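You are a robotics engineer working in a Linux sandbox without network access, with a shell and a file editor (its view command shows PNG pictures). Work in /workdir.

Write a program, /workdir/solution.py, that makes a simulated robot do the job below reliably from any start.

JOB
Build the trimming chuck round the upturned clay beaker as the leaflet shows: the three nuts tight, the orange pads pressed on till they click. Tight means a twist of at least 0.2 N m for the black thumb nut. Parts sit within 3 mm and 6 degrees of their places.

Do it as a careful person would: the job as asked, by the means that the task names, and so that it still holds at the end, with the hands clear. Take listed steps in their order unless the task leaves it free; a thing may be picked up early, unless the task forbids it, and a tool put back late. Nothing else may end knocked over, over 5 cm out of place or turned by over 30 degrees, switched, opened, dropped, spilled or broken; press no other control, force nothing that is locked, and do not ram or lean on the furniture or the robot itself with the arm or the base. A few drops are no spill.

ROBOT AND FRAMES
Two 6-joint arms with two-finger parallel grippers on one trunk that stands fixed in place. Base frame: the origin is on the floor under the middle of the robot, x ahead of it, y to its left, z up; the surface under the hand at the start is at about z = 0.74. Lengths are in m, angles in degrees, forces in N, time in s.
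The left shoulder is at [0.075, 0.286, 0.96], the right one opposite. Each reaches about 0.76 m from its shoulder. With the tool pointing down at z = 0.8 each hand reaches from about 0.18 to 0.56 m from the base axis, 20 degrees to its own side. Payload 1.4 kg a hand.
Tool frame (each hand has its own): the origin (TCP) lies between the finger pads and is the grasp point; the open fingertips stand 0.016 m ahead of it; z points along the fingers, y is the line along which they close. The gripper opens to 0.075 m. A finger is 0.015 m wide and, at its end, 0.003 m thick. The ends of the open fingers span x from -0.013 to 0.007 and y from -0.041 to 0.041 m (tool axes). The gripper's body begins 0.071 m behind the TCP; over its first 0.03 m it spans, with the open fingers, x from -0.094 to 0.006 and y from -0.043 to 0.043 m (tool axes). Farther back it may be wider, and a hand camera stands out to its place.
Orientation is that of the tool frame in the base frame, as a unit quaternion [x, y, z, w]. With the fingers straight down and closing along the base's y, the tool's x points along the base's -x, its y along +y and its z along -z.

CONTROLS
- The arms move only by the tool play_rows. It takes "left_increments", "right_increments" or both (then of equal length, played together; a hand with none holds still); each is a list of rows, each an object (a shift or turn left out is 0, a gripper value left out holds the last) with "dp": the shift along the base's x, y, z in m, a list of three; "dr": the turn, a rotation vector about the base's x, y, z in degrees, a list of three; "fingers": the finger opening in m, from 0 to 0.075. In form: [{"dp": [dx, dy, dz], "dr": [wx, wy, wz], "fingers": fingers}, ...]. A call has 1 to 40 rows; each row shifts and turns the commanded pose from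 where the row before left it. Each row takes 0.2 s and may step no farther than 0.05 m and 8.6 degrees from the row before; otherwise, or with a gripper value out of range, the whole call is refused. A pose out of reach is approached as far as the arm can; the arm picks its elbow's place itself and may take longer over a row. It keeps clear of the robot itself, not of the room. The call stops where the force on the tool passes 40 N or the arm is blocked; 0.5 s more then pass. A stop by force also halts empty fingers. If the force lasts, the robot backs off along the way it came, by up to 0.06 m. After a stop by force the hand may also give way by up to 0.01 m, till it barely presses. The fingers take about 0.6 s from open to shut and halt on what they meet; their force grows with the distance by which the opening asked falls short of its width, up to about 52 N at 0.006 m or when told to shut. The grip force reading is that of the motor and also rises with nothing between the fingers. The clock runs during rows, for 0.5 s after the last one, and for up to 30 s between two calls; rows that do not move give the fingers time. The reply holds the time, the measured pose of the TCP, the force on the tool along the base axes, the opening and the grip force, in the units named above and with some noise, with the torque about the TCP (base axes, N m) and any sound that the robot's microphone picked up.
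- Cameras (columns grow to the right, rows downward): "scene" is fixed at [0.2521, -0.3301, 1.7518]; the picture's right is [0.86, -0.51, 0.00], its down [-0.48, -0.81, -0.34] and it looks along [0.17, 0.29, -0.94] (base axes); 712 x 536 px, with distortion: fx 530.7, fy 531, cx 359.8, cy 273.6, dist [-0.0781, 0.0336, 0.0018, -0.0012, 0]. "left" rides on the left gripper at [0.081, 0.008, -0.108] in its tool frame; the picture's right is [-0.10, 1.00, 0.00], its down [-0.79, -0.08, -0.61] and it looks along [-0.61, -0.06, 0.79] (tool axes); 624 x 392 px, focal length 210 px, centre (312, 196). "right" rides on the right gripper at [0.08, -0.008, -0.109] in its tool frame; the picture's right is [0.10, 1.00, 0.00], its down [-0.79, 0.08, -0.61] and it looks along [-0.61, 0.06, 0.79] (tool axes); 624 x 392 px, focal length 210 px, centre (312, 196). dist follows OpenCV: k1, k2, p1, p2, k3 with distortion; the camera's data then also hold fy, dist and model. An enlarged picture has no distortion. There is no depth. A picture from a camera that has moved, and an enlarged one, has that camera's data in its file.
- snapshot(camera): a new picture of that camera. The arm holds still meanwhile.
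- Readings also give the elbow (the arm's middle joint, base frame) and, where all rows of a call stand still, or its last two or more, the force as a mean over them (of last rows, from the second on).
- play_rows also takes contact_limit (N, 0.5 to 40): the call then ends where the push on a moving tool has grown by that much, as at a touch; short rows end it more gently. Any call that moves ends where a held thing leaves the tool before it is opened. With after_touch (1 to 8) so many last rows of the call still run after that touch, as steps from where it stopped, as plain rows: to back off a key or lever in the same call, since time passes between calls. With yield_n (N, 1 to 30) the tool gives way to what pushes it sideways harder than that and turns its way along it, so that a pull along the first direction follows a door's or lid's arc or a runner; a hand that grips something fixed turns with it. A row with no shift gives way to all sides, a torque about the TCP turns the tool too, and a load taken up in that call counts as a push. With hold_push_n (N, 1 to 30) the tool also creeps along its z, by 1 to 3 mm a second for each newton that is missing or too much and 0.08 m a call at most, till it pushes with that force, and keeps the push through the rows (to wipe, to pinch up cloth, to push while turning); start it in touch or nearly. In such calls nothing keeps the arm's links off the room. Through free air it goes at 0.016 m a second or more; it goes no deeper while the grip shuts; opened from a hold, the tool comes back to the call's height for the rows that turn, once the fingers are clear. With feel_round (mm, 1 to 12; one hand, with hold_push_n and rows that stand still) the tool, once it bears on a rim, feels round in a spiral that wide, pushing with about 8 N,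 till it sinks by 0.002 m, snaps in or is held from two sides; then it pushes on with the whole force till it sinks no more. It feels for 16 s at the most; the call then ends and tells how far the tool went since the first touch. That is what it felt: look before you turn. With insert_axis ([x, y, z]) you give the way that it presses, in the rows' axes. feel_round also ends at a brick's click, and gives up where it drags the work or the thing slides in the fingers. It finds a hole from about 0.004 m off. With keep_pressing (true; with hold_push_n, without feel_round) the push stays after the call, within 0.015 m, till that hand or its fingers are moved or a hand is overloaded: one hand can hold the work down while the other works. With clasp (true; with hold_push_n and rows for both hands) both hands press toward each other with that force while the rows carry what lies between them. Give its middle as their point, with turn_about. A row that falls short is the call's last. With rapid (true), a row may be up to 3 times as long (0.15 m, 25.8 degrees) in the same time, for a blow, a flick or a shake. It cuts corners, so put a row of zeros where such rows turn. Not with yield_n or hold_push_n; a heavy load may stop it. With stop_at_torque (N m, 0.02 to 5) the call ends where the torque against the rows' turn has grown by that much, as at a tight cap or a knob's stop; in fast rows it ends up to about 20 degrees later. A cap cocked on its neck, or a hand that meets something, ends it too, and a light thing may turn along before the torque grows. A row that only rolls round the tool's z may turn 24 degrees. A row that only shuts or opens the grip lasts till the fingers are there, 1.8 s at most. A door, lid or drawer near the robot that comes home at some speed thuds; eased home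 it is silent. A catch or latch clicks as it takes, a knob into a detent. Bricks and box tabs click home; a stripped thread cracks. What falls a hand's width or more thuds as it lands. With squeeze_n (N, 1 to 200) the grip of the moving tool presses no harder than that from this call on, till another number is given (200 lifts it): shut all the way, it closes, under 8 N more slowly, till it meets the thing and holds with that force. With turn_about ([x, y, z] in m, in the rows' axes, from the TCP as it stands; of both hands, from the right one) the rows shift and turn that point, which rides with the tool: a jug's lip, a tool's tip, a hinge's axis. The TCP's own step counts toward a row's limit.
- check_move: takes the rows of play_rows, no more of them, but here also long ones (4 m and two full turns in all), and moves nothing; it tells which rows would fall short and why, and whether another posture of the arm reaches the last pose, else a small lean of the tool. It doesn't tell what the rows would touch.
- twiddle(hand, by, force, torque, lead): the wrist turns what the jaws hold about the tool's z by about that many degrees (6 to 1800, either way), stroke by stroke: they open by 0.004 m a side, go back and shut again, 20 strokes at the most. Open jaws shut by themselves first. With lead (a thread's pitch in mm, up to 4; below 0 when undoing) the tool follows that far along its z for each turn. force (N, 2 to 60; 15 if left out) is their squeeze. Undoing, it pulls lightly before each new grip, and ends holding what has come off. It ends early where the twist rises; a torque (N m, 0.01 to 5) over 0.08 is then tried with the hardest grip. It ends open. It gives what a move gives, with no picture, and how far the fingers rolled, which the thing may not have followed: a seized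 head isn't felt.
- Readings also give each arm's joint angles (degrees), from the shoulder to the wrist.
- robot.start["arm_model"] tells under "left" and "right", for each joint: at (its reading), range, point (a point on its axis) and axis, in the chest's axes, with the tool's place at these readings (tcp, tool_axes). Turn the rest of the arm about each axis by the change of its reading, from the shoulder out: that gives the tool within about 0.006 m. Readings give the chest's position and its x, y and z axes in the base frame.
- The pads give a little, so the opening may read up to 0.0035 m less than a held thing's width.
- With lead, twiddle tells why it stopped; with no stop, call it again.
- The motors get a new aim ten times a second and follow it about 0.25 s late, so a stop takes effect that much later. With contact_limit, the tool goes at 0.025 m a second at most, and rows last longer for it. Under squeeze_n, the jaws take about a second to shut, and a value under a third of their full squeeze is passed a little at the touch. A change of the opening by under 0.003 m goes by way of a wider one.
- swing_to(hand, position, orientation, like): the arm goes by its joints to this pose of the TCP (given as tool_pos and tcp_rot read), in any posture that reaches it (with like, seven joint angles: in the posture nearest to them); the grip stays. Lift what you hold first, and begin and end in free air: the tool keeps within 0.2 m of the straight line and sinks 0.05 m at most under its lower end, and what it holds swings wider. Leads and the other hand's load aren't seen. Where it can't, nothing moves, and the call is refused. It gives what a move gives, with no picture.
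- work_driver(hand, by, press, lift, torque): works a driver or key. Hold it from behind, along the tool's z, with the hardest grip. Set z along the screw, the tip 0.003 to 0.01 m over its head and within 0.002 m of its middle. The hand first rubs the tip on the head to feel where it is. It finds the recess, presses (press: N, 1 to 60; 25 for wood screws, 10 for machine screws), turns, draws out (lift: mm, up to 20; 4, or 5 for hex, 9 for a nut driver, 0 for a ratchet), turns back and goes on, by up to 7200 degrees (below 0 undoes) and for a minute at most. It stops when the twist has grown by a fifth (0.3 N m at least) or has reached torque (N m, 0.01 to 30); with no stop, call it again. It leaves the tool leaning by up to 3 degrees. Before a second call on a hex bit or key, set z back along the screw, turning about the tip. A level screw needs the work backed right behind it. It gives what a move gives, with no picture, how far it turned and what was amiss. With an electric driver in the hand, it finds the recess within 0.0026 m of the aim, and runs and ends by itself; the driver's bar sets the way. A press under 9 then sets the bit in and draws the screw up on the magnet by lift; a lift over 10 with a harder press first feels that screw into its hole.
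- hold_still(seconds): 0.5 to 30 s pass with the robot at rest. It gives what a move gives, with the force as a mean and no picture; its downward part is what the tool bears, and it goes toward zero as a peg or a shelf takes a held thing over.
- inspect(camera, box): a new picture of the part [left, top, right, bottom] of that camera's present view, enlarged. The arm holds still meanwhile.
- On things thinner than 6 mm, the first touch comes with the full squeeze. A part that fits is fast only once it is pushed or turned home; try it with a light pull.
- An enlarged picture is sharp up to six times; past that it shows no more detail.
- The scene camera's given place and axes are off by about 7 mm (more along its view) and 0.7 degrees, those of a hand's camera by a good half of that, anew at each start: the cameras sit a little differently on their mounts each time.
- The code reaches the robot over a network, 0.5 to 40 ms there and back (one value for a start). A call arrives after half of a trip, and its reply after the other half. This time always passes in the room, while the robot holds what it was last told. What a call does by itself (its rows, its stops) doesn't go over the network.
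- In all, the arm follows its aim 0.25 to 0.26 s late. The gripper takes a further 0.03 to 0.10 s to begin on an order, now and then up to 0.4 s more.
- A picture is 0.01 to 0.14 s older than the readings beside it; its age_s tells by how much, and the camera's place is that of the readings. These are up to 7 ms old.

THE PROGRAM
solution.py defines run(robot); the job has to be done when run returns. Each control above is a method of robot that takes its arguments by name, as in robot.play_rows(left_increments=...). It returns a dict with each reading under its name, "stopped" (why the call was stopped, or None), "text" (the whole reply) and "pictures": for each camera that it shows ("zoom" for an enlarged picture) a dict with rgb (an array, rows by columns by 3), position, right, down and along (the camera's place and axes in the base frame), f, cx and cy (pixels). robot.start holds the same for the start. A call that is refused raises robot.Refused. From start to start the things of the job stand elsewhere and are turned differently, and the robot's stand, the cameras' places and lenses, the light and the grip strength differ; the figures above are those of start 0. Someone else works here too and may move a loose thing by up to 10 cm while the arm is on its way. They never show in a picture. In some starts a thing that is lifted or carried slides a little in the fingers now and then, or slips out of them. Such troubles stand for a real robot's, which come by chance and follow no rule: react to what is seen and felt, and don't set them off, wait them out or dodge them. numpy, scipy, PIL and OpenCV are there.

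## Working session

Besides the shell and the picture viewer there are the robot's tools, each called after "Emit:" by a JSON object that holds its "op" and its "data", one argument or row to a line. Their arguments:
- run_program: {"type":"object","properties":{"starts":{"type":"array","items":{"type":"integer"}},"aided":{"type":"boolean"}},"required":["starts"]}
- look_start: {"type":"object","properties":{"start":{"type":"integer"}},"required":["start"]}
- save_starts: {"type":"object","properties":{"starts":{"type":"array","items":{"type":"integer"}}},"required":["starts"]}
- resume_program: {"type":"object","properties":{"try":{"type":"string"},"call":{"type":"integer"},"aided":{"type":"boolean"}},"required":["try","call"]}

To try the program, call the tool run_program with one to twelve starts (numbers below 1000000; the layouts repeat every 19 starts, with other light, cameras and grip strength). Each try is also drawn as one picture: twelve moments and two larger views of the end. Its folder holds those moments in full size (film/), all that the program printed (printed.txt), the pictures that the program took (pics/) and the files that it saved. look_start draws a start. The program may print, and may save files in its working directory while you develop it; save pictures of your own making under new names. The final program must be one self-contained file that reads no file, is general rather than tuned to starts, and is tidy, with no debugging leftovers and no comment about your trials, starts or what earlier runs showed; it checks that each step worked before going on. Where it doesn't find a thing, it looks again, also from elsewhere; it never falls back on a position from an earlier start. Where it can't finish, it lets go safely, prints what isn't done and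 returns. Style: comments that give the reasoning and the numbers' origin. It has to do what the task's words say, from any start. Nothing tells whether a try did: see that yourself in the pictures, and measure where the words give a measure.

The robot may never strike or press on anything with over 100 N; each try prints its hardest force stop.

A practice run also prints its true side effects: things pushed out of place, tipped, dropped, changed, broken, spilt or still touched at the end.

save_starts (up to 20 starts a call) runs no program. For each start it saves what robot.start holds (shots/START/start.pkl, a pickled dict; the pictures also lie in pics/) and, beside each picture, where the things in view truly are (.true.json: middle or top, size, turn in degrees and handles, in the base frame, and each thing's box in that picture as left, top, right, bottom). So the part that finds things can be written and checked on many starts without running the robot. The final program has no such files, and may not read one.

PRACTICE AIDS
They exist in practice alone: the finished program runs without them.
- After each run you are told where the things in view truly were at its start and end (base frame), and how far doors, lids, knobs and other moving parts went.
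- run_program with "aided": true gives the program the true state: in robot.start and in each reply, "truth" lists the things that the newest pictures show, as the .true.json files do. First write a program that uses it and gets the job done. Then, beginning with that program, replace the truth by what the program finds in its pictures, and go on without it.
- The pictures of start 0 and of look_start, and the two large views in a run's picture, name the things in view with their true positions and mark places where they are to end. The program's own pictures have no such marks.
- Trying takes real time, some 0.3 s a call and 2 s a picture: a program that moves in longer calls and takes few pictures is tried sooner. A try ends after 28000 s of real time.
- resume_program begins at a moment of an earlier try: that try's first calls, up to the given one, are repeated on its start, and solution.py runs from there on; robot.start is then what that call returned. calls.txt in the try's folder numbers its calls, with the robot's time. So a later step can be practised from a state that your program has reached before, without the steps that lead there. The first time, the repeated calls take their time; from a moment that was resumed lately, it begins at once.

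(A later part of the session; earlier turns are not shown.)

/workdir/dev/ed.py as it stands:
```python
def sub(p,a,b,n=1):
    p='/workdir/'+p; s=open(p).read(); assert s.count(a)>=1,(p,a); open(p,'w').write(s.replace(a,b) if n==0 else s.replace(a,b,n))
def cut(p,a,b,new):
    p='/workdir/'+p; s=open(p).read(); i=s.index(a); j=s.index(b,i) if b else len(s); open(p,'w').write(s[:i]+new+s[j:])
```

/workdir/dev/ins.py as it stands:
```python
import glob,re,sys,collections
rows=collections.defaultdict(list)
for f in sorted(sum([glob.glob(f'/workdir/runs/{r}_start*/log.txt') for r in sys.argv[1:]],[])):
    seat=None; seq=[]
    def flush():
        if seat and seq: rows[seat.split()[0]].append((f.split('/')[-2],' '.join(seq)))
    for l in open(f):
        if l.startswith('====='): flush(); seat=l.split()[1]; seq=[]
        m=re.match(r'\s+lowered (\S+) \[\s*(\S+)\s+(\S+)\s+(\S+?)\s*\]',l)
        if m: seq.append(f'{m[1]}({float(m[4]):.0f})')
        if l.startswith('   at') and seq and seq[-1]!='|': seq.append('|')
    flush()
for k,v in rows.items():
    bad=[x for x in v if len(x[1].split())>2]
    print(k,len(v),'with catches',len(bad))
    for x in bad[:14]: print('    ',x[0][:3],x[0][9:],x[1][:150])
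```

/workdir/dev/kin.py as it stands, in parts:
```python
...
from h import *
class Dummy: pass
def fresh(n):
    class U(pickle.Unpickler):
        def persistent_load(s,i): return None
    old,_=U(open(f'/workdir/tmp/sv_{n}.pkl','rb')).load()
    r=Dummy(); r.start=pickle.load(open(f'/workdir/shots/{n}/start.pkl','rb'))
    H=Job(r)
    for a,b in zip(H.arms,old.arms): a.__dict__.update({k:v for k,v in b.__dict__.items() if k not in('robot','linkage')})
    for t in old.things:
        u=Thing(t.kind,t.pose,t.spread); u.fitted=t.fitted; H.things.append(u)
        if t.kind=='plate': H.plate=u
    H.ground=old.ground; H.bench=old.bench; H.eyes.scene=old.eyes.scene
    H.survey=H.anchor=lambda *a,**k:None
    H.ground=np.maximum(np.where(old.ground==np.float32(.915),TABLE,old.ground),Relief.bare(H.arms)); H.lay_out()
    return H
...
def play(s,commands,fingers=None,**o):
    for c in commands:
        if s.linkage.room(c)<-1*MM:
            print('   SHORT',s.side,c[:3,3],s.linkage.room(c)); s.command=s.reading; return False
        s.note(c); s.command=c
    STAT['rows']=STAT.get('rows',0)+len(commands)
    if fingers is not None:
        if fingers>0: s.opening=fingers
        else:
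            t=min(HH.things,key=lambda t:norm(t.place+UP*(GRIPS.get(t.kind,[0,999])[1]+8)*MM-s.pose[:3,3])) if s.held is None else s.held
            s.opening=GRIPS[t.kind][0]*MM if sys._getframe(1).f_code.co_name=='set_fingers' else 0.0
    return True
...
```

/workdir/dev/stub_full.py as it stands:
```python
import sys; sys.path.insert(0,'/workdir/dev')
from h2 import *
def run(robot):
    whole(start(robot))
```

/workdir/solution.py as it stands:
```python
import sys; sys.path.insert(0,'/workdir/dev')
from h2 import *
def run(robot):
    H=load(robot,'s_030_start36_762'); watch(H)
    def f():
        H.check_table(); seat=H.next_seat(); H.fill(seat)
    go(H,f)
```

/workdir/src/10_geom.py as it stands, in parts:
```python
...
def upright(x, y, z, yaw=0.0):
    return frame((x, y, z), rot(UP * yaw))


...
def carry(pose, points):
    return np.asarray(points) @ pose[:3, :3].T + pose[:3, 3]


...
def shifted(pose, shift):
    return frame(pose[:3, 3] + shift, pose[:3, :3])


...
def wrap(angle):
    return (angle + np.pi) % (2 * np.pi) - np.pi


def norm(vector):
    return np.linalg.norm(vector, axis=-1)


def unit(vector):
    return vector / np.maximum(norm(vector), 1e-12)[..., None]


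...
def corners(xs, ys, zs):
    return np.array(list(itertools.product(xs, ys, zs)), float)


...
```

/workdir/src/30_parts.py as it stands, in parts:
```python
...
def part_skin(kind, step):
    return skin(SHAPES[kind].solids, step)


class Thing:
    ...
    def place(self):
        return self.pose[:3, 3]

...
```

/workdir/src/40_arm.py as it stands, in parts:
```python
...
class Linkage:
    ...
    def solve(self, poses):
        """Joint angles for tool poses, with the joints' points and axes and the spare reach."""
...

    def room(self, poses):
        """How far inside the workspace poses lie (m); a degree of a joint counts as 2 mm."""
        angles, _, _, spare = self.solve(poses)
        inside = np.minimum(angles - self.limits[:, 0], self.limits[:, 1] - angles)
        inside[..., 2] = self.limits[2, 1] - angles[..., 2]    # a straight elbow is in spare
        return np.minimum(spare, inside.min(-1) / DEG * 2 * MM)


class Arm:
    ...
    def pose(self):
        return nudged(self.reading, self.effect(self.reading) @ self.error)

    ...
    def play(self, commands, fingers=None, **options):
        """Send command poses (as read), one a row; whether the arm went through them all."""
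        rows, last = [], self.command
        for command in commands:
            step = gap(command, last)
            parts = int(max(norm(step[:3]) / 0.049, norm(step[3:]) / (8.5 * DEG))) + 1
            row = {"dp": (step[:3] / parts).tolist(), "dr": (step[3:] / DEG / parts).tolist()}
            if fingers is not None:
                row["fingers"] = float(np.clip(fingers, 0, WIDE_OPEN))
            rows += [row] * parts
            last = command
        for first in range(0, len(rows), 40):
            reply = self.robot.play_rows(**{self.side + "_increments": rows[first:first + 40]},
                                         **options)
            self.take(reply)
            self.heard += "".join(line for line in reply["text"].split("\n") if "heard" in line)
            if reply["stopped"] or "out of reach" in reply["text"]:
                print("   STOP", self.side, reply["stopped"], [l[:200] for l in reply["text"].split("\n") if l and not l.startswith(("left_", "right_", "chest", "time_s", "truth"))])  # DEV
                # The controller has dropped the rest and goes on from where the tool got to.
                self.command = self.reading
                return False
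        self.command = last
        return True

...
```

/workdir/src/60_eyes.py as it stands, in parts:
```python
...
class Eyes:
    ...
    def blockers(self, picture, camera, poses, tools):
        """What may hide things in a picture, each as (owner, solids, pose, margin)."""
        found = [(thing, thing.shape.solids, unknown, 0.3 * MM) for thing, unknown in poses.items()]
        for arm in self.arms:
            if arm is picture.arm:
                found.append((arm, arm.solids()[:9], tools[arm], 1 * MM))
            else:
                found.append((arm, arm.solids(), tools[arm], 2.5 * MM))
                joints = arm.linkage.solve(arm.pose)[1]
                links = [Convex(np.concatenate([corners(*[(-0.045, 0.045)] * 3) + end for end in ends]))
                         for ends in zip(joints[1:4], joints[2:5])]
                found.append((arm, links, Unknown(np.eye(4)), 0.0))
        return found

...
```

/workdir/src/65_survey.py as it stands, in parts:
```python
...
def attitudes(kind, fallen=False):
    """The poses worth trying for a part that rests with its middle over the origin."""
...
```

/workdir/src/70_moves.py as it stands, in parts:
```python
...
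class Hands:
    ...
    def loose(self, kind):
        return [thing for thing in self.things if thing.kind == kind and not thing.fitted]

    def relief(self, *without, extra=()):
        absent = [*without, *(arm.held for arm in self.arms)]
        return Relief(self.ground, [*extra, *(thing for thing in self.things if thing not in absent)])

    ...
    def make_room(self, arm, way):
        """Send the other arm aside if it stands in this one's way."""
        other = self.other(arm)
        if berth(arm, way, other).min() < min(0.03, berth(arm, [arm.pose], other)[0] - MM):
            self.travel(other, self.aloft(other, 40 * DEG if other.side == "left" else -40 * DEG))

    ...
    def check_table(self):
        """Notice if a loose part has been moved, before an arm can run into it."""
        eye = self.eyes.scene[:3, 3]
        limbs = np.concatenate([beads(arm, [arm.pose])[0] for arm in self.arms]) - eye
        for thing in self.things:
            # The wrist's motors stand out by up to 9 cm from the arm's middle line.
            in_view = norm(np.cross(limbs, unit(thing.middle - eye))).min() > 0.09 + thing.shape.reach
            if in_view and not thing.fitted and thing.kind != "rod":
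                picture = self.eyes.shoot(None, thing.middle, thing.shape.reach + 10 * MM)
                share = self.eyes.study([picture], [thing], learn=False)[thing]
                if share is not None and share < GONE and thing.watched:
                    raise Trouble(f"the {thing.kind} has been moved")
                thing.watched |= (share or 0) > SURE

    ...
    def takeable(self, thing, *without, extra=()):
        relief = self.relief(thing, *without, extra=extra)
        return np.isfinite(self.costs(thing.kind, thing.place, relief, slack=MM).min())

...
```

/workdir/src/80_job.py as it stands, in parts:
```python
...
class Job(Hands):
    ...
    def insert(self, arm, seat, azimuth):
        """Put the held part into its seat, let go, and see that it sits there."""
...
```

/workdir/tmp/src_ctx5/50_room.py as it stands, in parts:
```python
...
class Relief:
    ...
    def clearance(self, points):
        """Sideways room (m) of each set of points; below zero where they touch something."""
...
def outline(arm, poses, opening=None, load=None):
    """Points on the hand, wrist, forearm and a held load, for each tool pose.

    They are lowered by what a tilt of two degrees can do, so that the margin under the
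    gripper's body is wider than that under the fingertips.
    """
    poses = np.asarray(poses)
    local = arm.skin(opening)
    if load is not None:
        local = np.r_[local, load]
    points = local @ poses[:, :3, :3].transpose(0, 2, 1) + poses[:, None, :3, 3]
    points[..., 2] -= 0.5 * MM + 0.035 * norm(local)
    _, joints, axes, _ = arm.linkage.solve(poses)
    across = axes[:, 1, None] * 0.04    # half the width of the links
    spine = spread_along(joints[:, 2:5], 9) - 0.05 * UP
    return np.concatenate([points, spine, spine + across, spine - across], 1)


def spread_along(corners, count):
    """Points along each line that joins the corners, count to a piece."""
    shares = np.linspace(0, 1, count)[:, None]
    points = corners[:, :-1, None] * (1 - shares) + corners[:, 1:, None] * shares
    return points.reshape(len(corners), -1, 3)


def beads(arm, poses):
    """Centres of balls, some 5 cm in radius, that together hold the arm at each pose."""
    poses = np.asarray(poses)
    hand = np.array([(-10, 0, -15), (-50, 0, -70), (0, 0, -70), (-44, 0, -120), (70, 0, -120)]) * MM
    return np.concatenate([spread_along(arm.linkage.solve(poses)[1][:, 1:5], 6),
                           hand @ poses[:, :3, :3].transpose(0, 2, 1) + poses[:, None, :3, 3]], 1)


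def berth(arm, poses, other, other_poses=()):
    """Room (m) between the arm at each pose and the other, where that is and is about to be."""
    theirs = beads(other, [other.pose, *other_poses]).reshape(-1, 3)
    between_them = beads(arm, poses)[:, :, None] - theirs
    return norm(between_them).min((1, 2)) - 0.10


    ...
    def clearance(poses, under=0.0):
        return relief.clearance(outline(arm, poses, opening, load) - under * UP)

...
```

View /workdir/tmp/m.png

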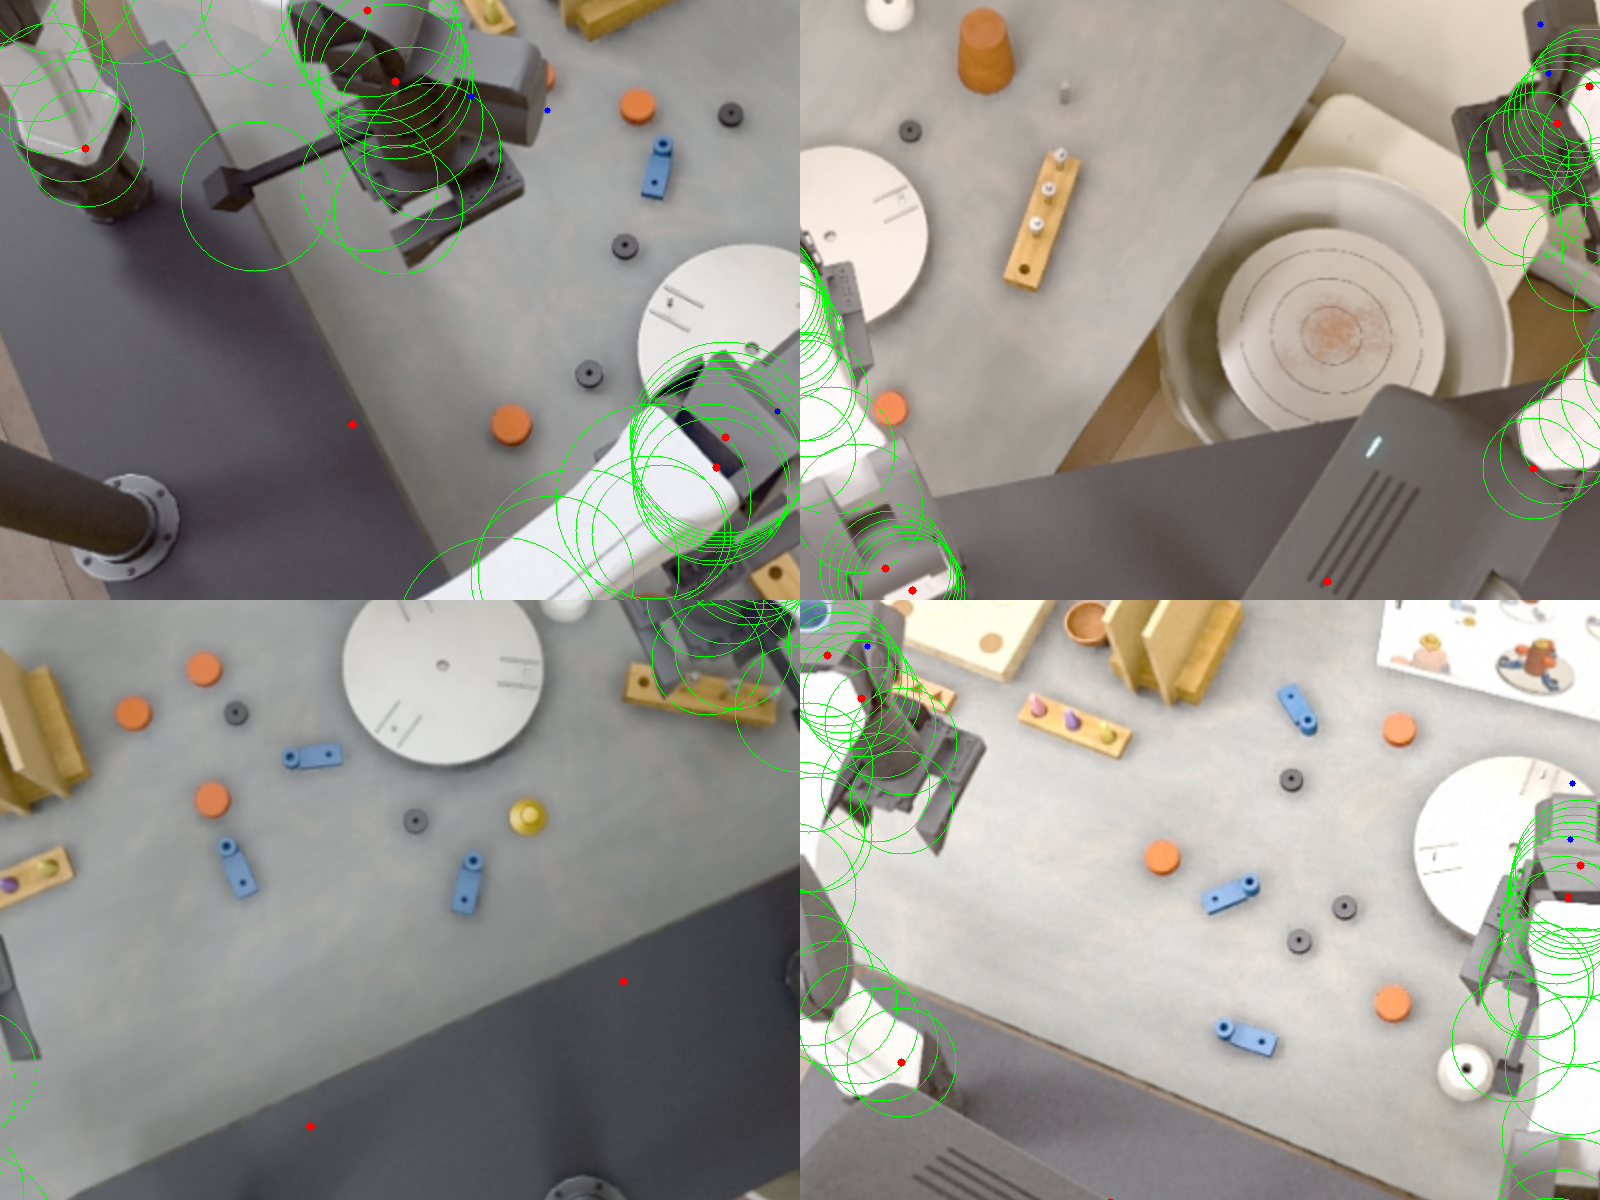

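```bash
cd /workdir && python - <<'E'
import sys; sys.path.insert(0,'dev')
from ed import *
sub('src/40_arm.py','''    def room(self, poses):
        """How far inside the workspace''','''    def limb(self, poses):
        """The arm's middle line, from the shoulder to the motor that stands out from the wrist."""
        _, points, axes, _ = self.solve(poses)
        return np.concatenate([points[..., 1:5, :], points[..., 4:5, :] + 0.075 * axes[..., 4:5, :]], -2)

    def room(self, poses):
        """How far inside the workspace''')
sub('src/50_room.py','''    _, joints, axes, _ = arm.linkage.solve(poses)
    across = axes[:, 1, None] * 0.04    # half the width of the links
    spine = spread_along(joints[:, 2:5], 9) - 0.05 * UP
''','''    across = arm.linkage.solve(poses)[2][:, 1, None] * 0.04     # half the width of the links
    spine = spread_along(arm.linkage.limb(poses)[:, 1:], 9) - 0.045 * UP
''')
sub('src/50_room.py','''    hand = np.array([(-10, 0, -15), (-50, 0, -70), (0, 0, -70), (-44, 0, -120), (70, 0, -120)]) * MM
    return np.concatenate([spread_along(arm.linkage.solve(poses)[1][:, 1:5], 6),
''','''    hand = np.r_[corners((-70, -10), (-25, 25), [-75]), [(-10, 0, -15), (-44, 0, -120), (70, 0, -120)]] * MM
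    return np.concatenate([spread_along(arm.linkage.limb(poses), 6),
''')
sub('src/60_eyes.py','''                joints = arm.linkage.solve(arm.pose)[1]
''','''                joints = arm.linkage.limb(arm.pose)
''')
sub('src/60_eyes.py','zip(joints[1:4], joints[2:5])','zip(joints, joints[1:])')
sub('src/70_moves.py','''            # The wrist's motors stand out by up to 9 cm from the arm's middle line.
            in_view = norm(np.cross(limbs, unit(thing.middle - eye))).min() > 0.09 + thing.shape.reach''','''            in_view = norm(np.cross(limbs, unit(thing.middle - eye))).min() > 0.07 + thing.shape.reach''')
sub('src/40_arm.py','''            if reply["stopped"] or "out of reach"''','''            for l in reply["text"].split("\\n"):  # DEV
                if l and not l.startswith(("left_", "right_", "chest", "time_s", "truth")) and "joints allow" not in l and "snap" not in l and "torque" not in l: print("!! note", l[:200])  # DEV
            if reply["stopped"] or "out of reach"''')
sub('src/40_arm.py','''                print("   STOP", self.side, reply["stopped"], [l[:200] for l in reply["text"].split("\\n") if l and not l.startswith(("left_", "right_", "chest", "time_s", "truth"))])  # DEV
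''','')
sub('src/70_moves.py','''        if berth(arm, way, other).min() < min(0.03, berth(arm, [arm.pose], other)[0] - MM):
''','''        if berth(arm, way, other).min() < min(0.035, berth(arm, [arm.pose], other)[0] - MM):
''')
E
sed -n 60,80p dev/kin.py; (python dev/kin.py 0 1 2 3 4 5 6 7 8 9 > tmp/k1.txt 2>&1 &  python dev/kin.py 10 11 12 13 14 15 16 17 18 > tmp/k2.txt 2>&1; wait) ; cut -c1-200 tmp/k1.txt tmp/k2.txt
```

```text
    with contextlib.redirect_stdout(out):
        try: H.build()
        except SystemError: pass
        except Exception: traceback.print_exc(file=out)
    L=[l for l in out.getvalue().split('\n') if not l.startswith(('   at','   final','   lowered','   press','   bear'))]
    open(f'/workdir/tmp/kin_{n}.txt','w').write('\n'.join(L))
    P=[l.split() for l in L if l.startswith('plan')]
    print(n,'done',sum(s.done for s in H.seats),'carries',len(P),'rows',STAT.get('rows'),'nopost',sum('NOPOST' in l for l in L),'strokes',[int(l.split()[-1]) for l in L if 'strokes' in l],f'{time.time()-t:.0f}s',[l[:130] for l in L if l.startswith(('!!','   SHORT','push')) or 'Error' in l],flush=True)
    return H
if __name__=='__main__':
    for n in sys.argv[1:]: runit(n)
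Traceback (most recent call last):
  File "/workdir/dev/kin.py", line 70, in <module>
    for n in sys.argv[1:]: runit(n)
                           ~~~~~^^^
  File "/workdir/dev/kin.py", line 59, in runit
    HH=H=fresh(n); out=io.StringIO(); t=time.time(); STAT.clear()
         ~~~~~^^^
  File "/workdir/dev/kin.py", line 10, in fresh
    H=Job(r)
  File "/workdir/src/80_job.py", line 92, in __init__
    self.mishaps = Trouble, robot.Refused, ValueError, cv2.error
                            ^^^^^^^^^^^^^
AttributeError: 'Dummy' object has no attribute 'Refused'
Traceback (most recent call last):
  File "/workdir/dev/kin.py", line 70, in <module>
    for n in sys.argv[1:]: runit(n)
                           ~~~~~^^^
  File "/workdir/dev/kin.py", line 59, in runit
    HH=H=fresh(n); out=io.StringIO(); t=time.time(); STAT.clear()
         ~~~~~^^^
  File "/workdir/dev/kin.py", line 10, in fresh
    H=Job(r)
  File "/workdir/src/80_job.py", line 92, in __init__
    self.mishaps = Trouble, robot.Refused, ValueError, cv2.error
                            ^^^^^^^^^^^^^
AttributeError: 'Dummy' object has no attribute 'Refused'
```

```bash
cd /workdir && python - <<'E'
import sys; sys.path.insert(0,'dev')
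from ed import *
sub('dev/kin.py','class Dummy: pass','class Dummy: Refused=KeyError')
sub('dev/kin.py','''    HH=H=fresh(n); out''','''    HH=H=fresh(n)
    if os.environ.get('FALL'):
        rng=np.random.default_rng(int(n)+int(os.environ['FALL']))
        for kind in FALLEN:
            t=H.loose(kind)[0]; rel=H.relief(t)
            for _ in range(300):
                p=shifted(attitudes(kind,True)[rng.integers(36)],[*(t.place[:2]+rng.normal(0,.04,2)),TABLE])
                if rel.clearance((carry(p,part_skin(kind,5*MM))+MM*UP)[None])[0]>6*MM: break
            t.pose=p
    out''')
sub('dev/kin.py','''norm(t.place+UP*(GRIPS.get(t.kind,[0,999])[1]+8)*MM-s.pose[:3,3])''','''norm(carry(t.pose,UP*(GRIPS.get(t.kind,[0,999])[1]+8)*MM)-s.pose[:3,3])''')
E
(FALL=1 python dev/kin.py 0 1 2 3 4 5 6 7 8 9 > tmp/k1.txt 2>&1 & FALL=1 python dev/kin.py 10 11 12 13 14 15 16 17 18 > tmp/k2.txt 2>&1; wait) ; cut -c1-220 tmp/k1.txt tmp/k2.txt
```

```text
0 done 6 carries 6 rows 720 nopost 0 strokes [125, 170, 170] 19s ["TypeError: unsupported operand type(s) for +: 'NoneType' and 'float'"]
1 done 6 carries 7 rows 785 nopost 0 strokes [90, 150, 170] 14s ["TypeError: unsupported operand type(s) for +: 'NoneType' and 'float'"]
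2 done 6 carries 7 rows 763 nopost 0 strokes [75, 150, 170] 15s ["TypeError: unsupported operand type(s) for +: 'NoneType' and 'float'"]
3 done 6 carries 6 rows 723 nopost 0 strokes [95, 165, 170] 21s ["TypeError: unsupported operand type(s) for +: 'NoneType' and 'float'"]
4 done 6 carries 8 rows 878 nopost 0 strokes [170, 170, 170] 16s ["TypeError: unsupported operand type(s) for +: 'NoneType' and 'float'"]
5 done 16 carries 19 rows 1936 nopost 0 strokes [125, 170, 170] 76s []
6 done 6 carries 6 rows 678 nopost 0 strokes [95, 125, 170] 15s ["TypeError: unsupported operand type(s) for +: 'NoneType' and 'float'"]
7 done 6 carries 9 rows 943 nopost 0 strokes [135, 170, 170] 32s ['push pad [ 0.68 -0.04  0.74] 4.6 160 45 [-28.19  10.26   0.  ]', "TypeError: unsupported operand type(s) for +: 'NoneType' and 'float'"]
8 done 16 carries 19 rows 1929 nopost 0 strokes [135, 170, 170] 91s ['push pad [ 0.67 -0.02  0.74] 4.5 170 135 [-29.54   5.21   0.  ]']
9 done 6 carries 6 rows 782 nopost 0 strokes [145, 170, 170] 19s ["TypeError: unsupported operand type(s) for +: 'NoneType' and 'float'"]
10 done 6 carries 9 rows 996 nopost 0 strokes [155, 170, 170] 37s ['push cone [0.81 0.23 0.74] 76.4 210 150 [-47.63 -27.5    0.  ]', 'push cone [0.76 0.2  0.74] 8.0 120 90 [-27.5   47.63   0.  ]', "TypeError: unsupported
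11 done 11 carries 12 rows 1195 nopost 0 strokes [135, 170, 170] 22s ["TypeError: unsupported operand type(s) for +: 'NoneType' and 'float'"]
12 done 6 carries 8 rows 869 nopost 0 strokes [65, 135, 170] 18s ['!! pin: the pin cannot be brought to its place']
13 done 16 carries 21 rows 2147 nopost 0 strokes [90, 150, 170] 66s []
14 done 6 carries 7 rows 767 nopost 0 strokes [110, 170, 170] 17s ["TypeError: unsupported operand type(s) for +: 'NoneType' and 'float'"]
15 done 11 carries 13 rows 1398 nopost 0 strokes [125, 170, 170] 38s ['push nut [0.75 0.17 0.74] 5.2 170 120 [-29.54   5.21   0.  ]', "TypeError: unsupported operand type(s) for +: 'NoneType' and 'float'"]
16 done 0 carries 0 rows None nopost 0 strokes [] 2s ['!! clearing the way: the nut is where no hand can take it']
17 done 6 carries 8 rows 875 nopost 0 strokes [80, 110, 170] 27s ["TypeError: unsupported operand type(s) for +: 'NoneType' and 'float'"]
18 done 6 carries 9 rows 995 nopost 0 strokes [85, 155, 170] 39s ['push spinner [ 0.75 -0.06  0.74] 7.5 140 60 [-61.28  51.42   0.  ]', "TypeError: unsupported operand type(s) for +: 'NoneType' and 'float'"]
```

```bash
cd /workdir && tail -12 tmp/kin_0.txt | cut -c1-200; grep -h "plan pin\|plan rod" tmp/kin_{5,8,13}.txt | cut -c1-150; python - <<'E'
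import sys; sys.path.insert(0,'/workdir/dev')
from kin import *
H=fresh('16'); print([(t.kind,t.place[:2].round(3)) for t in H.things if t.kind in('nut','pin','plate')])
for t in H.loose('nut'): print(H.takeable(t))
E
```

```text
    self.pick(move)
    ~~~~~~~~~^^^^^^
  File "/workdir/src/70_moves.py", line 369, in pick
    self.grasp(move)
    ~~~~~~~~~~^^^^^^
  File "/workdir/src/70_moves.py", line 357, in grasp
    print("plan", thing.kind, round(move.cost, 2), arm.side, round(move.pitch / DEG), round(wrap(move.taken) / DEG), round(wrap(move.placed) / DEG), move.depth, thing.place, move.goal[:3, 3])  # DEV
                                                                                                                           ~~~~^^^^^^^^^^^^^
  File "/workdir/src/10_geom.py", line 77, in wrap
    return (angle + np.pi) % (2 * np.pi) - np.pi
            ~~~~~~^~~~~~~
TypeError: unsupported operand type(s) for +: 'NoneType' and 'float'
plan pin 6.4 right 42 -20 130 (0, 0) [ 0.57 -0.49  0.75] [0.35 0.   0.74]
plan pin 0.15 right 12 45 20 (0, 0) [ 0.35 -0.    0.74] [ 0.52 -0.11  0.76]
plan rod 4.15 right 21 -10 0 (0, 0) [ 0.38 -0.35  0.74] [ 0.57 -0.11  0.78]
plan rod 2.0 right 12 -15 25 (0, 0) [ 0.36 -0.39  0.75] [ 0.49 -0.07  0.78]
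plan rod 3.94 right -18 -60 40 (0, 0) [ 0.27 -0.43  0.74] [ 0.49 -0.16  0.78]
plan pin 7.45 right 42 -30 135 (0, 0) [ 0.62 -0.5   0.75] [0.35 0.   0.74]
plan pin 0.11 right 12 45 20 (0, 0) [0.35 0.   0.74] [ 0.5  -0.13  0.76]
plan rod 3.62 right 18 -15 5 (0, 0) [ 0.41 -0.4   0.75] [ 0.55 -0.13  0.78]
plan rod 1.87 right 12 -20 25 (0, 0) [ 0.41 -0.44  0.75] [ 0.47 -0.09  0.78]
plan rod 6.29 right 36 -10 65 (0, 0) [ 0.56 -0.33  0.74] [ 0.41 -0.44  0.75]
plan rod 2.43 right 30 -20 60 (0, 0) [ 0.41 -0.44  0.74] [ 0.47 -0.17  0.78]
plan pin 4.68 right -24 -70 20 (0, 0) [ 0.38 -0.33  0.75] [ 0.55 -0.12  0.76]
plan rod 7.41 right 51 10 -100 (0, 0) [ 0.53 -0.43  0.74] [ 0.46 -0.4   0.74]
plan rod 7.5 right 66 -5 80 (0, 0) [ 0.46 -0.4   0.74] [ 0.6  -0.12  0.78]
plan rod 2.9 right 27 -10 25 (0, 0) [ 0.46 -0.36  0.74] [ 0.53 -0.08  0.78]
plan rod 2.56 right 33 0 55 (0, 0) [ 0.46 -0.32  0.74] [ 0.53 -0.16  0.78]
[('plate', array([ 0.57, -0.26])), ('nut', array([0.44, 0.01])), ('nut', array([0.37, 0.16])), ('nut', array([0.66, 0.67])), ('pin', array([ 0.43, -0.19]))]
True
True
False
```

```bash
cd /workdir && python - <<'E'
import sys; sys.path.insert(0,'dev')
from ed import *
sub('src/70_moves.py','round(wrap(move.placed) / DEG), move.depth,','move.placed and round(wrap(move.placed) / DEG), "lying" * int(thing.fallen), move.depth,')
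sub('dev/kin.py','''    H.ground=old.ground; H.bench''','''    if n=='16': H.loose('nut')[2].pose=upright(.55,.12,TABLE)
    H.ground=old.ground; H.bench''')
E
(FALL=1 python dev/kin.py 0 1 2 3 4 6 7 9 > tmp/k1.txt 2>&1 & FALL=1 python dev/kin.py 10 11 12 14 15 16 17 18 > tmp/k2.txt 2>&1; wait) ; cut -c1-220 tmp/k1.txt tmp/k2.txt | sed -E "s/'push[^']*',? ?//g"
```

```text
0 done 16 carries 19 rows 1951 nopost 0 strokes [125, 170, 170] 74s []
1 done 16 carries 19 rows 1912 nopost 0 strokes [90, 150, 170] 48s []
2 done 16 carries 20 rows 1980 nopost 0 strokes [75, 150, 170] 49s []
3 done 16 carries 19 rows 1931 nopost 0 strokes [95, 165, 170] 63s []
4 done 16 carries 20 rows 2181 nopost 0 strokes [170, 170, 170] 73s []
6 done 16 carries 19 rows 1862 nopost 0 strokes [95, 125, 170] 52s []
7 done 16 carries 21 rows 2158 nopost 0 strokes [135, 170, 170] 72s []
9 done 16 carries 19 rows 2058 nopost 0 strokes [145, 170, 170] 66s []
10 done 16 carries 21 rows 2199 nopost 0 strokes [155, 170, 170] 62s []
11 done 16 carries 19 rows 1865 nopost 0 strokes [135, 170, 170] 59s []
12 done 6 carries 8 rows 869 nopost 0 strokes [65, 135, 170] 19s ['!! pin: the pin cannot be brought to its place']
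14 done 11 carries 13 rows 1248 nopost 0 strokes [110, 170, 170] 25s ['!! rod 3: the rod cannot be brought to its place']
15 done 16 carries 20 rows 2054 nopost 0 strokes [125, 170, 170] 70s []
16 done 11 carries 14 rows 1588 nopost 0 strokes [120, 115, 170] 29s ['!! rod 2: the rod cannot be brought to its place']
17 done 16 carries 19 rows 1987 nopost 0 strokes [80, 110, 170] 42s []
18 done 16 carries 21 rows 2178 nopost 0 strokes [85, 155, 170] 70s []
```

```bash
cd /workdir && cp dev/stub_full.py solution.py && rm -f tmp/s_02*; df -h /workdir | tail -1; du -sh runs
```

```text
/dev/vda        252G  6.8G   75G   9% /
4.5G	runs
```

Emit:
{"op": "run_program", "data": {
  "starts": [25,27,31,32]
}}

```text
start 25: the program ran to its end; ended at 1471 s after 1075 calls; force stops 0; side effects: none; picture: runs/032_start25/film.png
truly, at the start (base frame, m): chuck plate middle [0.583, -0.164, 0.77], turned 4.0 degrees; centre pin middle [0.541, -0.351, 0.763], turned -8.0 degrees; centring cone middle [0.407, -0.184, 0.752], turned 14.0 degrees; leather-hard beaker middle [0.398, -0.418, 0.792], turned 105.0 degrees; trimming spinner middle [0.504, -0.586, 0.749], turned -58.0 degrees; chuck slider middle [0.352, 0.117, 0.751], turned 89.0 degrees; chuck rod middle [0.304, -0.243, 0.781], turned -104.0 degrees; chuck slider middle [0.572, 0.113, 0.751], turned 116.0 degrees; chuck rod middle [0.294, -0.285, 0.781], turned -104.0 degrees; chuck slider middle [0.285, -0.067, 0.751], turned -4.0 degrees; chuck rod middle [0.284, -0.328, 0.781], turned -104.0 degrees; black thumb nut middle [0.329, 0.038, 0.747], turned -129.0 degrees; chuck pad middle [0.644, 0.021, 0.749], turned 1.0 degrees; black thumb nut middle [0.4, -0.093, 0.747], turned -85.0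 degrees; chuck pad middle [0.677, 0.168, 0.749], turned 174.0 degrees; black thumb nut middle [0.556, 0.031, 0.747], turned -27.0 degrees
truly, at the end (base frame, m): chuck plate middle [0.582, -0.164, 0.77], turned 4.0 degrees; centre pin middle [0.582, -0.164, 0.785], turned 18.0 degrees; centring cone middle [0.582, -0.164, 0.788], turned 44.0 degrees; leather-hard beaker middle [0.583, -0.164, 0.828], turned 140.0 degrees; trimming spinner middle [0.583, -0.164, 0.89], turned -8.0 degrees; chuck slider middle [0.648, -0.196, 0.787], turned -26.0 degrees; chuck slider middle [0.577, -0.09, 0.787], turned 95.0 degrees; chuck rod middle [0.541, -0.191, 0.816], turned -129.0 degrees; chuck slider middle [0.522, -0.204, 0.787], turned -146.0 degrees; chuck rod middle [0.579, -0.113, 0.816], turned -39.0 degrees; black thumb nut middle [0.665, -0.204, 0.795], turned 148.0 degrees; chuck pad middle [0.579, -0.113, 0.848], turned -43.0 degrees; black thumb nut middle [0.576, -0.072, 0.795], turned -131.0 degrees; chuck pad middle [0.541, -0.191, 0.848], turned 124.0 degrees; black thumb nut middle [0.506, -0.215, 0.795], turned -90.0 degrees; chuck pad middle [0.628, -0.186, 0.848], turned 22.0 degrees

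   inspect spinner 0.948051948051948 [0.7 0.3] 0.6
BUILT 1450.3

start 27: the program ran to its end; ended at 1432 s after 1028 calls; force stops 0; side effects: none; picture: runs/032_start27/film.png
truly, at the start (base frame, m): chuck plate middle [0.497, -0.137, 0.77], turned -90.0 degrees; centre pin middle [0.592, -0.422, 0.763], turned 131.0 degrees; centring cone middle [0.518, -0.391, 0.752], turned 170.0 degrees; leather-hard beaker middle [0.651, -0.34, 0.792], turned -47.0 degrees; trimming spinner middle [0.314, -0.297, 0.749], turned 130.0 degrees; chuck slider middle [0.714, 0.113, 0.751], turned -122.0 degrees; chuck rod middle [0.425, -0.359, 0.781], turned -101.0 degrees; chuck slider middle [0.324, -0.072, 0.751], turned 36.0 degrees; chuck rod middle [0.417, -0.403, 0.781], turned -101.0 degrees; chuck slider middle [0.431, 0.108, 0.751], turned -21.0 degrees; chuck rod middle [0.408, -0.446, 0.781], turned -101.0 degrees; black thumb nut middle [0.66, -0.239, 0.747], turned -14.0 degrees; chuck pad middle [0.528, 0.061, 0.749], turned -79.0 degrees; black thumb nut middle [0.501, 0.222, 0.747], turned 84.0 degrees; chuck pad middle [0.573, 0.143, 0.749], turned 116.0 degrees; black thumb nut middle [0.294, 0.083, 0.747], turned 144.0 degrees
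truly, at the end (base frame, m): chuck plate middle [0.497, -0.137, 0.77], turned -90.0 degrees; leather-hard beaker middle [0.498, -0.138, 0.828], turned -22.0 degrees; trimming spinner middle [0.498, -0.138, 0.89], turned 125.0 degrees; chuck slider middle [0.46, -0.2, 0.787], turned -122.0 degrees; chuck slider middle [0.57, -0.138, 0.787], turned 0.0 degrees; chuck rod middle [0.473, -0.094, 0.816], turned -56.0 degrees; chuck slider middle [0.461, -0.074, 0.787], turned 120.0 degrees; chuck rod middle [0.472, -0.18, 0.816], turned -21.0 degrees; black thumb nut middle [0.451, -0.057, 0.795], turned -19.0 degrees; chuck pad middle [0.547, -0.138, 0.848], turned -109.0 degrees; black thumb nut middle [0.45, -0.217, 0.795], turned -19.0 degrees; chuck pad middle [0.473, -0.094, 0.848], turned 81.0 degrees; black thumb nut middle [0.589, -0.138, 0.795], turned 57.0 degrees; chuck pad middle [0.472, -0.18, 0.848], turned -11.0 degrees; rod block middle [0.42, -0.381, 0.752], turned -101.0 degrees; witness cone middle [0.482, 0.315, 0.764], turned -82.0 degrees

   inspect spinner 0.8987341772151899 [0.2 0.6] 0.2
BUILT 1412.6

start 31: the program ran to its end; ended at 1675 s after 1341 calls; force stops 0; side effects: none; picture: runs/032_start31/film.png
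truly, at the start (base frame, m): chuck plate middle [0.593, -0.106, 0.77], turned -94.0 degrees; centre pin middle [0.756, -0.365, 0.763], turned 96.0 degrees; centring cone middle [0.643, -0.313, 0.752], turned -16.0 degrees; leather-hard beaker middle [0.417, -0.452, 0.792], turned -7.0 degrees; trimming spinner middle [0.642, -0.476, 0.749], turned 17.0 degrees; chuck slider middle [0.685, 0.236, 0.751], turned -179.0 degrees; chuck rod middle [0.384, -0.248, 0.781], turned -124.0 degrees; chuck slider middle [0.324, 0.023, 0.751], turned 74.0 degrees; chuck rod middle [0.359, -0.284, 0.781], turned -124.0 degrees; chuck slider middle [0.352, 0.183, 0.751], turned 112.0 degrees; chuck rod middle [0.335, -0.321, 0.781], turned -124.0 degrees; black thumb nut middle [0.555, -0.297, 0.747], turned -134.0 degrees; chuck pad middle [0.432, 0.054, 0.749], turned 123.0 degrees; black thumb nut middle [0.427, -0.039, 0.747], turned 103.0 degrees; chuck pad middle [0.627, 0.072, 0.749], turned -81.0 degrees; black thumb nut middle [0.368, 0.257, 0.747], turned 0.0 degrees
truly, at the end (base frame, m): chuck plate middle [0.592, -0.106, 0.77], turned -93.0 degrees; centre pin middle [0.593, -0.105, 0.785], turned 129.0 degrees; leather-hard beaker middle [0.594, -0.105, 0.828], turned 39.0 degrees; trimming spinner middle [0.594, -0.104, 0.89], turned 52.0 degrees; chuck slider middle [0.553, -0.166, 0.787], turned -124.0 degrees; chuck rod middle [0.643, -0.109, 0.816], turned -9.0 degrees; chuck slider middle [0.665, -0.11, 0.787], turned -3.0 degrees; chuck rod middle [0.57, -0.061, 0.816], turned -114.0 degrees; chuck slider middle [0.56, -0.04, 0.787], turned 117.0 degrees; chuck rod middle [0.335, -0.003, 0.752], turned -48.0 degrees; black thumb nut middle [0.551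, -0.023, 0.795], turned -146.0 degrees; chuck pad middle [0.642, -0.109, 0.848], turned 74.0 degrees; black thumb nut middle [0.684, -0.111, 0.795], turned 26.0 degrees; chuck pad middle [0.358, 0.018, 0.76], turned -51.0 degrees; black thumb nut middle [0.541, -0.182, 0.795], turned -107.0 degrees; chuck pad middle [0.57, -0.061, 0.848], turned 126.0 degrees
!! the last look: the pad 3 has not stayed in its place
!! pad 3: the pad 3 did not click
!! taking stock: the pad is not where it should be
!! taking stock: the pad is not where it should be
!! taking stock: the pad is not where it should be
!! taking stock: the pad is not where it should be
!! taking stock: the pad is not where it should be
!! taking stock: the pad is not where it should be
!! taking stock: the pad is not where it should be
GAVE UP Trouble('taking stock: the pad is not where it should be')

start 32: the program ran to its end; ended at 1713 s after 1632 calls; force stops 0; side effects: none; picture: runs/032_start32/film.png
truly, at the start (base frame, m): chuck plate middle [0.572, -0.12, 0.77], turned -89.0 degrees; centre pin middle [0.52, -0.34, 0.763], turned 6.0 degrees; centring cone middle [0.324, -0.16, 0.752], turned 128.0 degrees; leather-hard beaker middle [0.716, -0.382, 0.792], turned -78.0 degrees; trimming spinner middle [0.362, -0.434, 0.749], turned 81.0 degrees; chuck slider middle [0.269, 0.072, 0.751], turned -86.0 degrees; chuck rod middle [0.475, -0.318, 0.781], turned -90.0 degrees; chuck slider middle [0.648, 0.177, 0.751], turned 53.0 degrees; chuck rod middle [0.475, -0.362, 0.781], turned -90.0 degrees; chuck slider middle [0.411, 0.154, 0.751], turned 137.0 degrees; chuck rod middle [0.475, -0.406, 0.781], turned -90.0 degrees; black thumb nut middle [0.388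, 0.062, 0.747], turned -99.0 degrees; chuck pad middle [0.362, -0.06, 0.749], turned 39.0 degrees; black thumb nut middle [0.444, 0.031, 0.747], turned 83.0 degrees; chuck pad middle [0.669, 0.058, 0.749], turned -148.0 degrees; black thumb nut middle [0.563, 0.148, 0.747], turned 105.0 degrees
truly, at the end (base frame, m): chuck plate middle [0.572, -0.12, 0.77], turned -89.0 degrees; centre pin middle [0.572, -0.119, 0.785], turned 35.0 degrees; centring cone middle [0.573, -0.119, 0.788], turned 143.0 degrees; leather-hard beaker middle [0.573, -0.119, 0.828], turned -54.0 degrees; trimming spinner middle [0.573, -0.118, 0.89], turned 173.0 degrees; chuck slider middle [0.534, -0.057, 0.787], turned 122.0 degrees; chuck rod middle [0.622, -0.118, 0.816], turned -4.0 degrees; chuck slider middle [0.537, -0.184, 0.787], turned -119.0 degrees; chuck rod middle [0.548, -0.163, 0.816], turned -30.0 degrees; chuck slider middle [0.645, -0.118, 0.787], turned 1.0 degrees; chuck rod middle [0.546, -0.076, 0.816], turned -45.0 degrees; black thumb nut middle [0.664, -0.118, 0.795], turned 171.0 degrees; chuck pad middle [0.622, -0.118, 0.848], turned 5.0 degrees; black thumb nut middle [0.524, -0.041, 0.795], turned 41.0 degrees; chuck pad middle [0.548, -0.163, 0.848], turned -149.0 degrees; black thumb nut middle [0.527, -0.2, 0.795], turned 2.0 degrees
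!! note stopped in row 6 (left hand): the held thing left the tool; the commanded pose is now the measured one
!! slider 1: the left arm was stopped on its way
!! note stopped in row 6 (right hand): the held thing left the tool; the commanded pose is now the measured one
!! spinner: the right arm was stopped on its way
   inspect spinner 0.911042944785276 [0.6 0.7] 0.4
BUILT 1693.9
```

```bash
cd /workdir; f=runs/032_start31/log.txt; grep -n -E "final|press|inspect|^!!" $f | sed -E 's/ +/ /g' | cut -c1-130 | sed -n 9,50p
```

```text
400: final beaker [1.6 0.8] 0.3
419: final rod 1 [0.5 0.4] 0.2
437: final rod 2 [0.4 1. ] 0.3
459: final rod 3 [0.3 0.7] 0.1
500: press [-0.1 -0.4 5. ] [-1.6 1. 6.3] heard: snap
502: final pad 1 [0.2 1. ] 0.3
520: press [-0.7 -1. 8.2] [-3.4 2.8 9.5] heard: snap
522: final pad 2 [1.2 1. ] 0.1
538: press [-0.2 -0.2 5.8] [-3.8 -2.3 9.9] heard: snap
540: final pad 3 [0.1 0.9] 0.2
567: final spinner [0.8 0.4] 0.0
570: inspect slider 1 0.7058823529411765 [0.9 0.2] 0.7
572: inspect slider 2 0.7604790419161677 [0.1 0.6] 0.2
574: inspect slider 3 0.745136186770428 [1.2 0.9] 0.1
576: inspect nut 1 0.86 [ 1.8 -0.2] 1.1
578: inspect nut 2 0.7252747252747253 [0.6 1. ] 1.6
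580: inspect nut 3 0.6971830985915493 [0.6 1. ] 1.0
582: inspect pin None [0.4 0.6] 0.2
584: inspect cone None [0.3 0.3] 0.7
586: inspect beaker 0.7780126849894292 [2.3 1.6] 1.2
588: inspect rod 1 None [1. 0.5] 0.1
590: inspect rod 2 0.9827586206896551 [0.4 0.6] 0.4
592: inspect rod 3 0.972972972972973 [0.4 0.8] 0.9
594: inspect pad 1 0.8503401360544217 [ 0.9 -0.1] 0.6
596: inspect pad 2 0.9013761467889908 [0.1 0.8] 0.5
598: inspect pad 3 0.7639405204460966 [2.9 1.6] 0.4
599:!! the last look: the pad 3 has not stayed in its place
620: press [0.5 0.9 5.5] [2.6 0.1 8.4] 
621: press [ 1.9 2.3 10.4] [-3.3 -1.3 14.9] 
622: press [ 2.4 2.4 12.6] [-3.4 -1.9 16.4] 
623: press [ 3. 2.6 14.6] [-6.1 -3.6 18. ] 
624:!! pad 3: the pad 3 did not click
626:!! taking stock: the pad is not where it should be
628:!! taking stock: the pad is not where it should be
630:!! taking stock: the pad is not where it should be
632:!! taking stock: the pad is not where it should be
634:!! taking stock: the pad is not where it should be
637:!! taking stock: the pad is not where it should be
```

```bash
cd /workdir && python dev/ins.py 032; grep -h -E "twist|tight at|strokes" runs/032_start25/log.txt runs/032_start31/log.txt | tr -s ' ' | tr '\n' ';' | cut -c1-1800; echo; for s in 25 27 32; do grep -h inspect runs/032_start$s/log.txt | sed -E 's/ +/ /g; s/([0-9]\.[0-9][0-9])[0-9]+/\1/; s/inspect//' | tr '\n' ';'; echo; done
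```

```text
slider 12 with catches 6
     032 27 2.5(5) 0.0(4) |
     032 27 4.0(5) -0.2(3) |
     032 31 2.1(4) | -0.8(3) |
     032 31 4.9(4) 4.1(5) | 4.5(4) 3.6(5) | 0.0(4) |
     032 31 3.1(6) -0.1(3) |
     032 32 22.1(4) 0.0(4) |
nut 12 with catches 0
pin 4 with catches 0
cone 4 with catches 0
beaker 4 with catches 0
rod 12 with catches 1
     032 32 15.5(4) -0.4(3) |
pad 13 with catches 1
     032 31 12.8(5) 12.8(6) | 13.6(3) 13.0(5) | -0.6(3) |
spinner 4 with catches 0
strokes right 45 [ 50. -30.]; twist 11 0.19 1.8; twist 6 0.29 1.7; twist 1 0.29 2.0; twist -4 0.31 2.4; twist -9 0.31 2.2; twist -14 0.39 2.6; twist -19 0.51 2.9; tight at [ 1.1 -0.5];strokes right 45 [ 85. -40.]; twist 20 0.21 1.7; twist 15 0.35 1.4; twist 10 0.36 1.9; twist 5 0.43 2.0; twist 0 0.4 2.7; twist -5 0.45 2.2; tight at [0.8 0.6];strokes right 12 [ 95. -75.]; twist -65 0.26 2.2; twist -70 0.32 2.9; twist -75 0.43 3.2; twist 88 0.36 3.6; twist 83 0.5 4.3; tight at [ 1.9 -1.4];strokes right 48 [ 50. -15.]; twist 2 0.18 1.9; twist -3 0.25 1.5; twist -8 0.27 1.8; twist -13 0.3 1.7; twist -18 0.33 2.1; twist 44 0.37 2.5; twist 39 0.47 2.8; tight at [1. 0.];strokes right 48 [100. -35.]; twist 69 0.18 1.1; twist 64 0.18 1.7; twist 59 0.22 1.9; twist 54 0.41 2.1; twist 49 0.49 2.2; tight at [0.3 0.6];strokes right 12 [ 95. -75.]; twist -57 0.23 2.6; twist -62 0.44 2.9; twist -67 0.37 3.3; twist -72 0.44 3.8; twist -77 0.58 4.3; tight at [0.8 1.5];

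  slider 1 0.84 [0.4 0.6] 0.7;  slider 2 0.87 [0. 0.9] 0.6;  slider 3 0.82 [ 1. -0.4] 1.5;  nut 1 0.83 [0.6 0.7] 1.4;  nut 2 0.92 [0.3 1.2] 1.6;  nut 3 0.85 [ 0.1 -0.4] 1.2;  pin None [0.8 0.6] 0.5;  cone None [0.3 0.5] 0.4;  beaker 0.87 [1. 1.2] 0.1;  rod 1 0.94 [0.4 1. ] 0.4;  rod 2 1.0 [0.5 1.3] 0.1;  rod 3 0.94 [0.2 0.3] 0.3;  pad 1 0.84 [0.5 1. ] 1.0;  pad 2 0.92 [0.1 1.2] 0.3;  pad 3 0.80 [0.1 0.5] 0.2;  spinner 0.94 [0.7 0.3] 0.6;
  slider 1 0.90 [0.5 0.6] 0.9;  slider 2 0.86 [0. 0.6] 0.3;  slider 3 0.87 [0.6 0.4] 0.5;  nut 1 0.96 [0. 0.1] 0.8;  nut 2 0.83 [0.5 1. ] 1.1;  nut 3 0.93 [0.1 0.2] 0.8;  pin None [0.2 0.6] 0.7;  cone None [0.4 0.3] 0.6;  beaker 0.95 [1.3 1.3] 0.2;  rod 1 None [0.4 0.5] 0.3;  rod 2 0.95 [0.4 0.8] 0.3;  rod 3 0.90 [0.3 0.7] 0.4;  pad 1 0.92 [0.1 0.5] 0.4;  pad 2 0.94 [0.1 1.1] 0.1;  pad 3 0.95 [0.3 0.8] 0.2;  spinner 0.89 [0.2 0.6] 0.2;
  slider 1 0.86 [0.8 0.8] 0.4;  slider 2 0.74 [0.5 0.2] 0.1;  slider 3 0.70 [0.7 0.2] 0.7;  nut 1 0.83 [ 0.1 -0. ] 1.2;  nut 2 0.75 [0.1 0.4] 1.3;  nut 3 0.78 [0.3 0.3] 1.4;  pin None [0.3 0.5] 0.6;  cone None [0.6 0.4] 0.2;  beaker 0.82 [1. 1.3] 0.2;  rod 1 None [0.6 0.6] 0.4;  rod 2 0.83 [0.3 0.8] 0.3;  rod 3 0.70 [0.4 0.6] 1.0;  pad 1 0.89 [0.3 0.5] 0.2;  pad 2 0.86 [0.1 0.9] 0.4;  pad 3 0.75 [1.5 0.9] 0.7;  spinner 0.91 [0.6 0.7] 0.4;
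```

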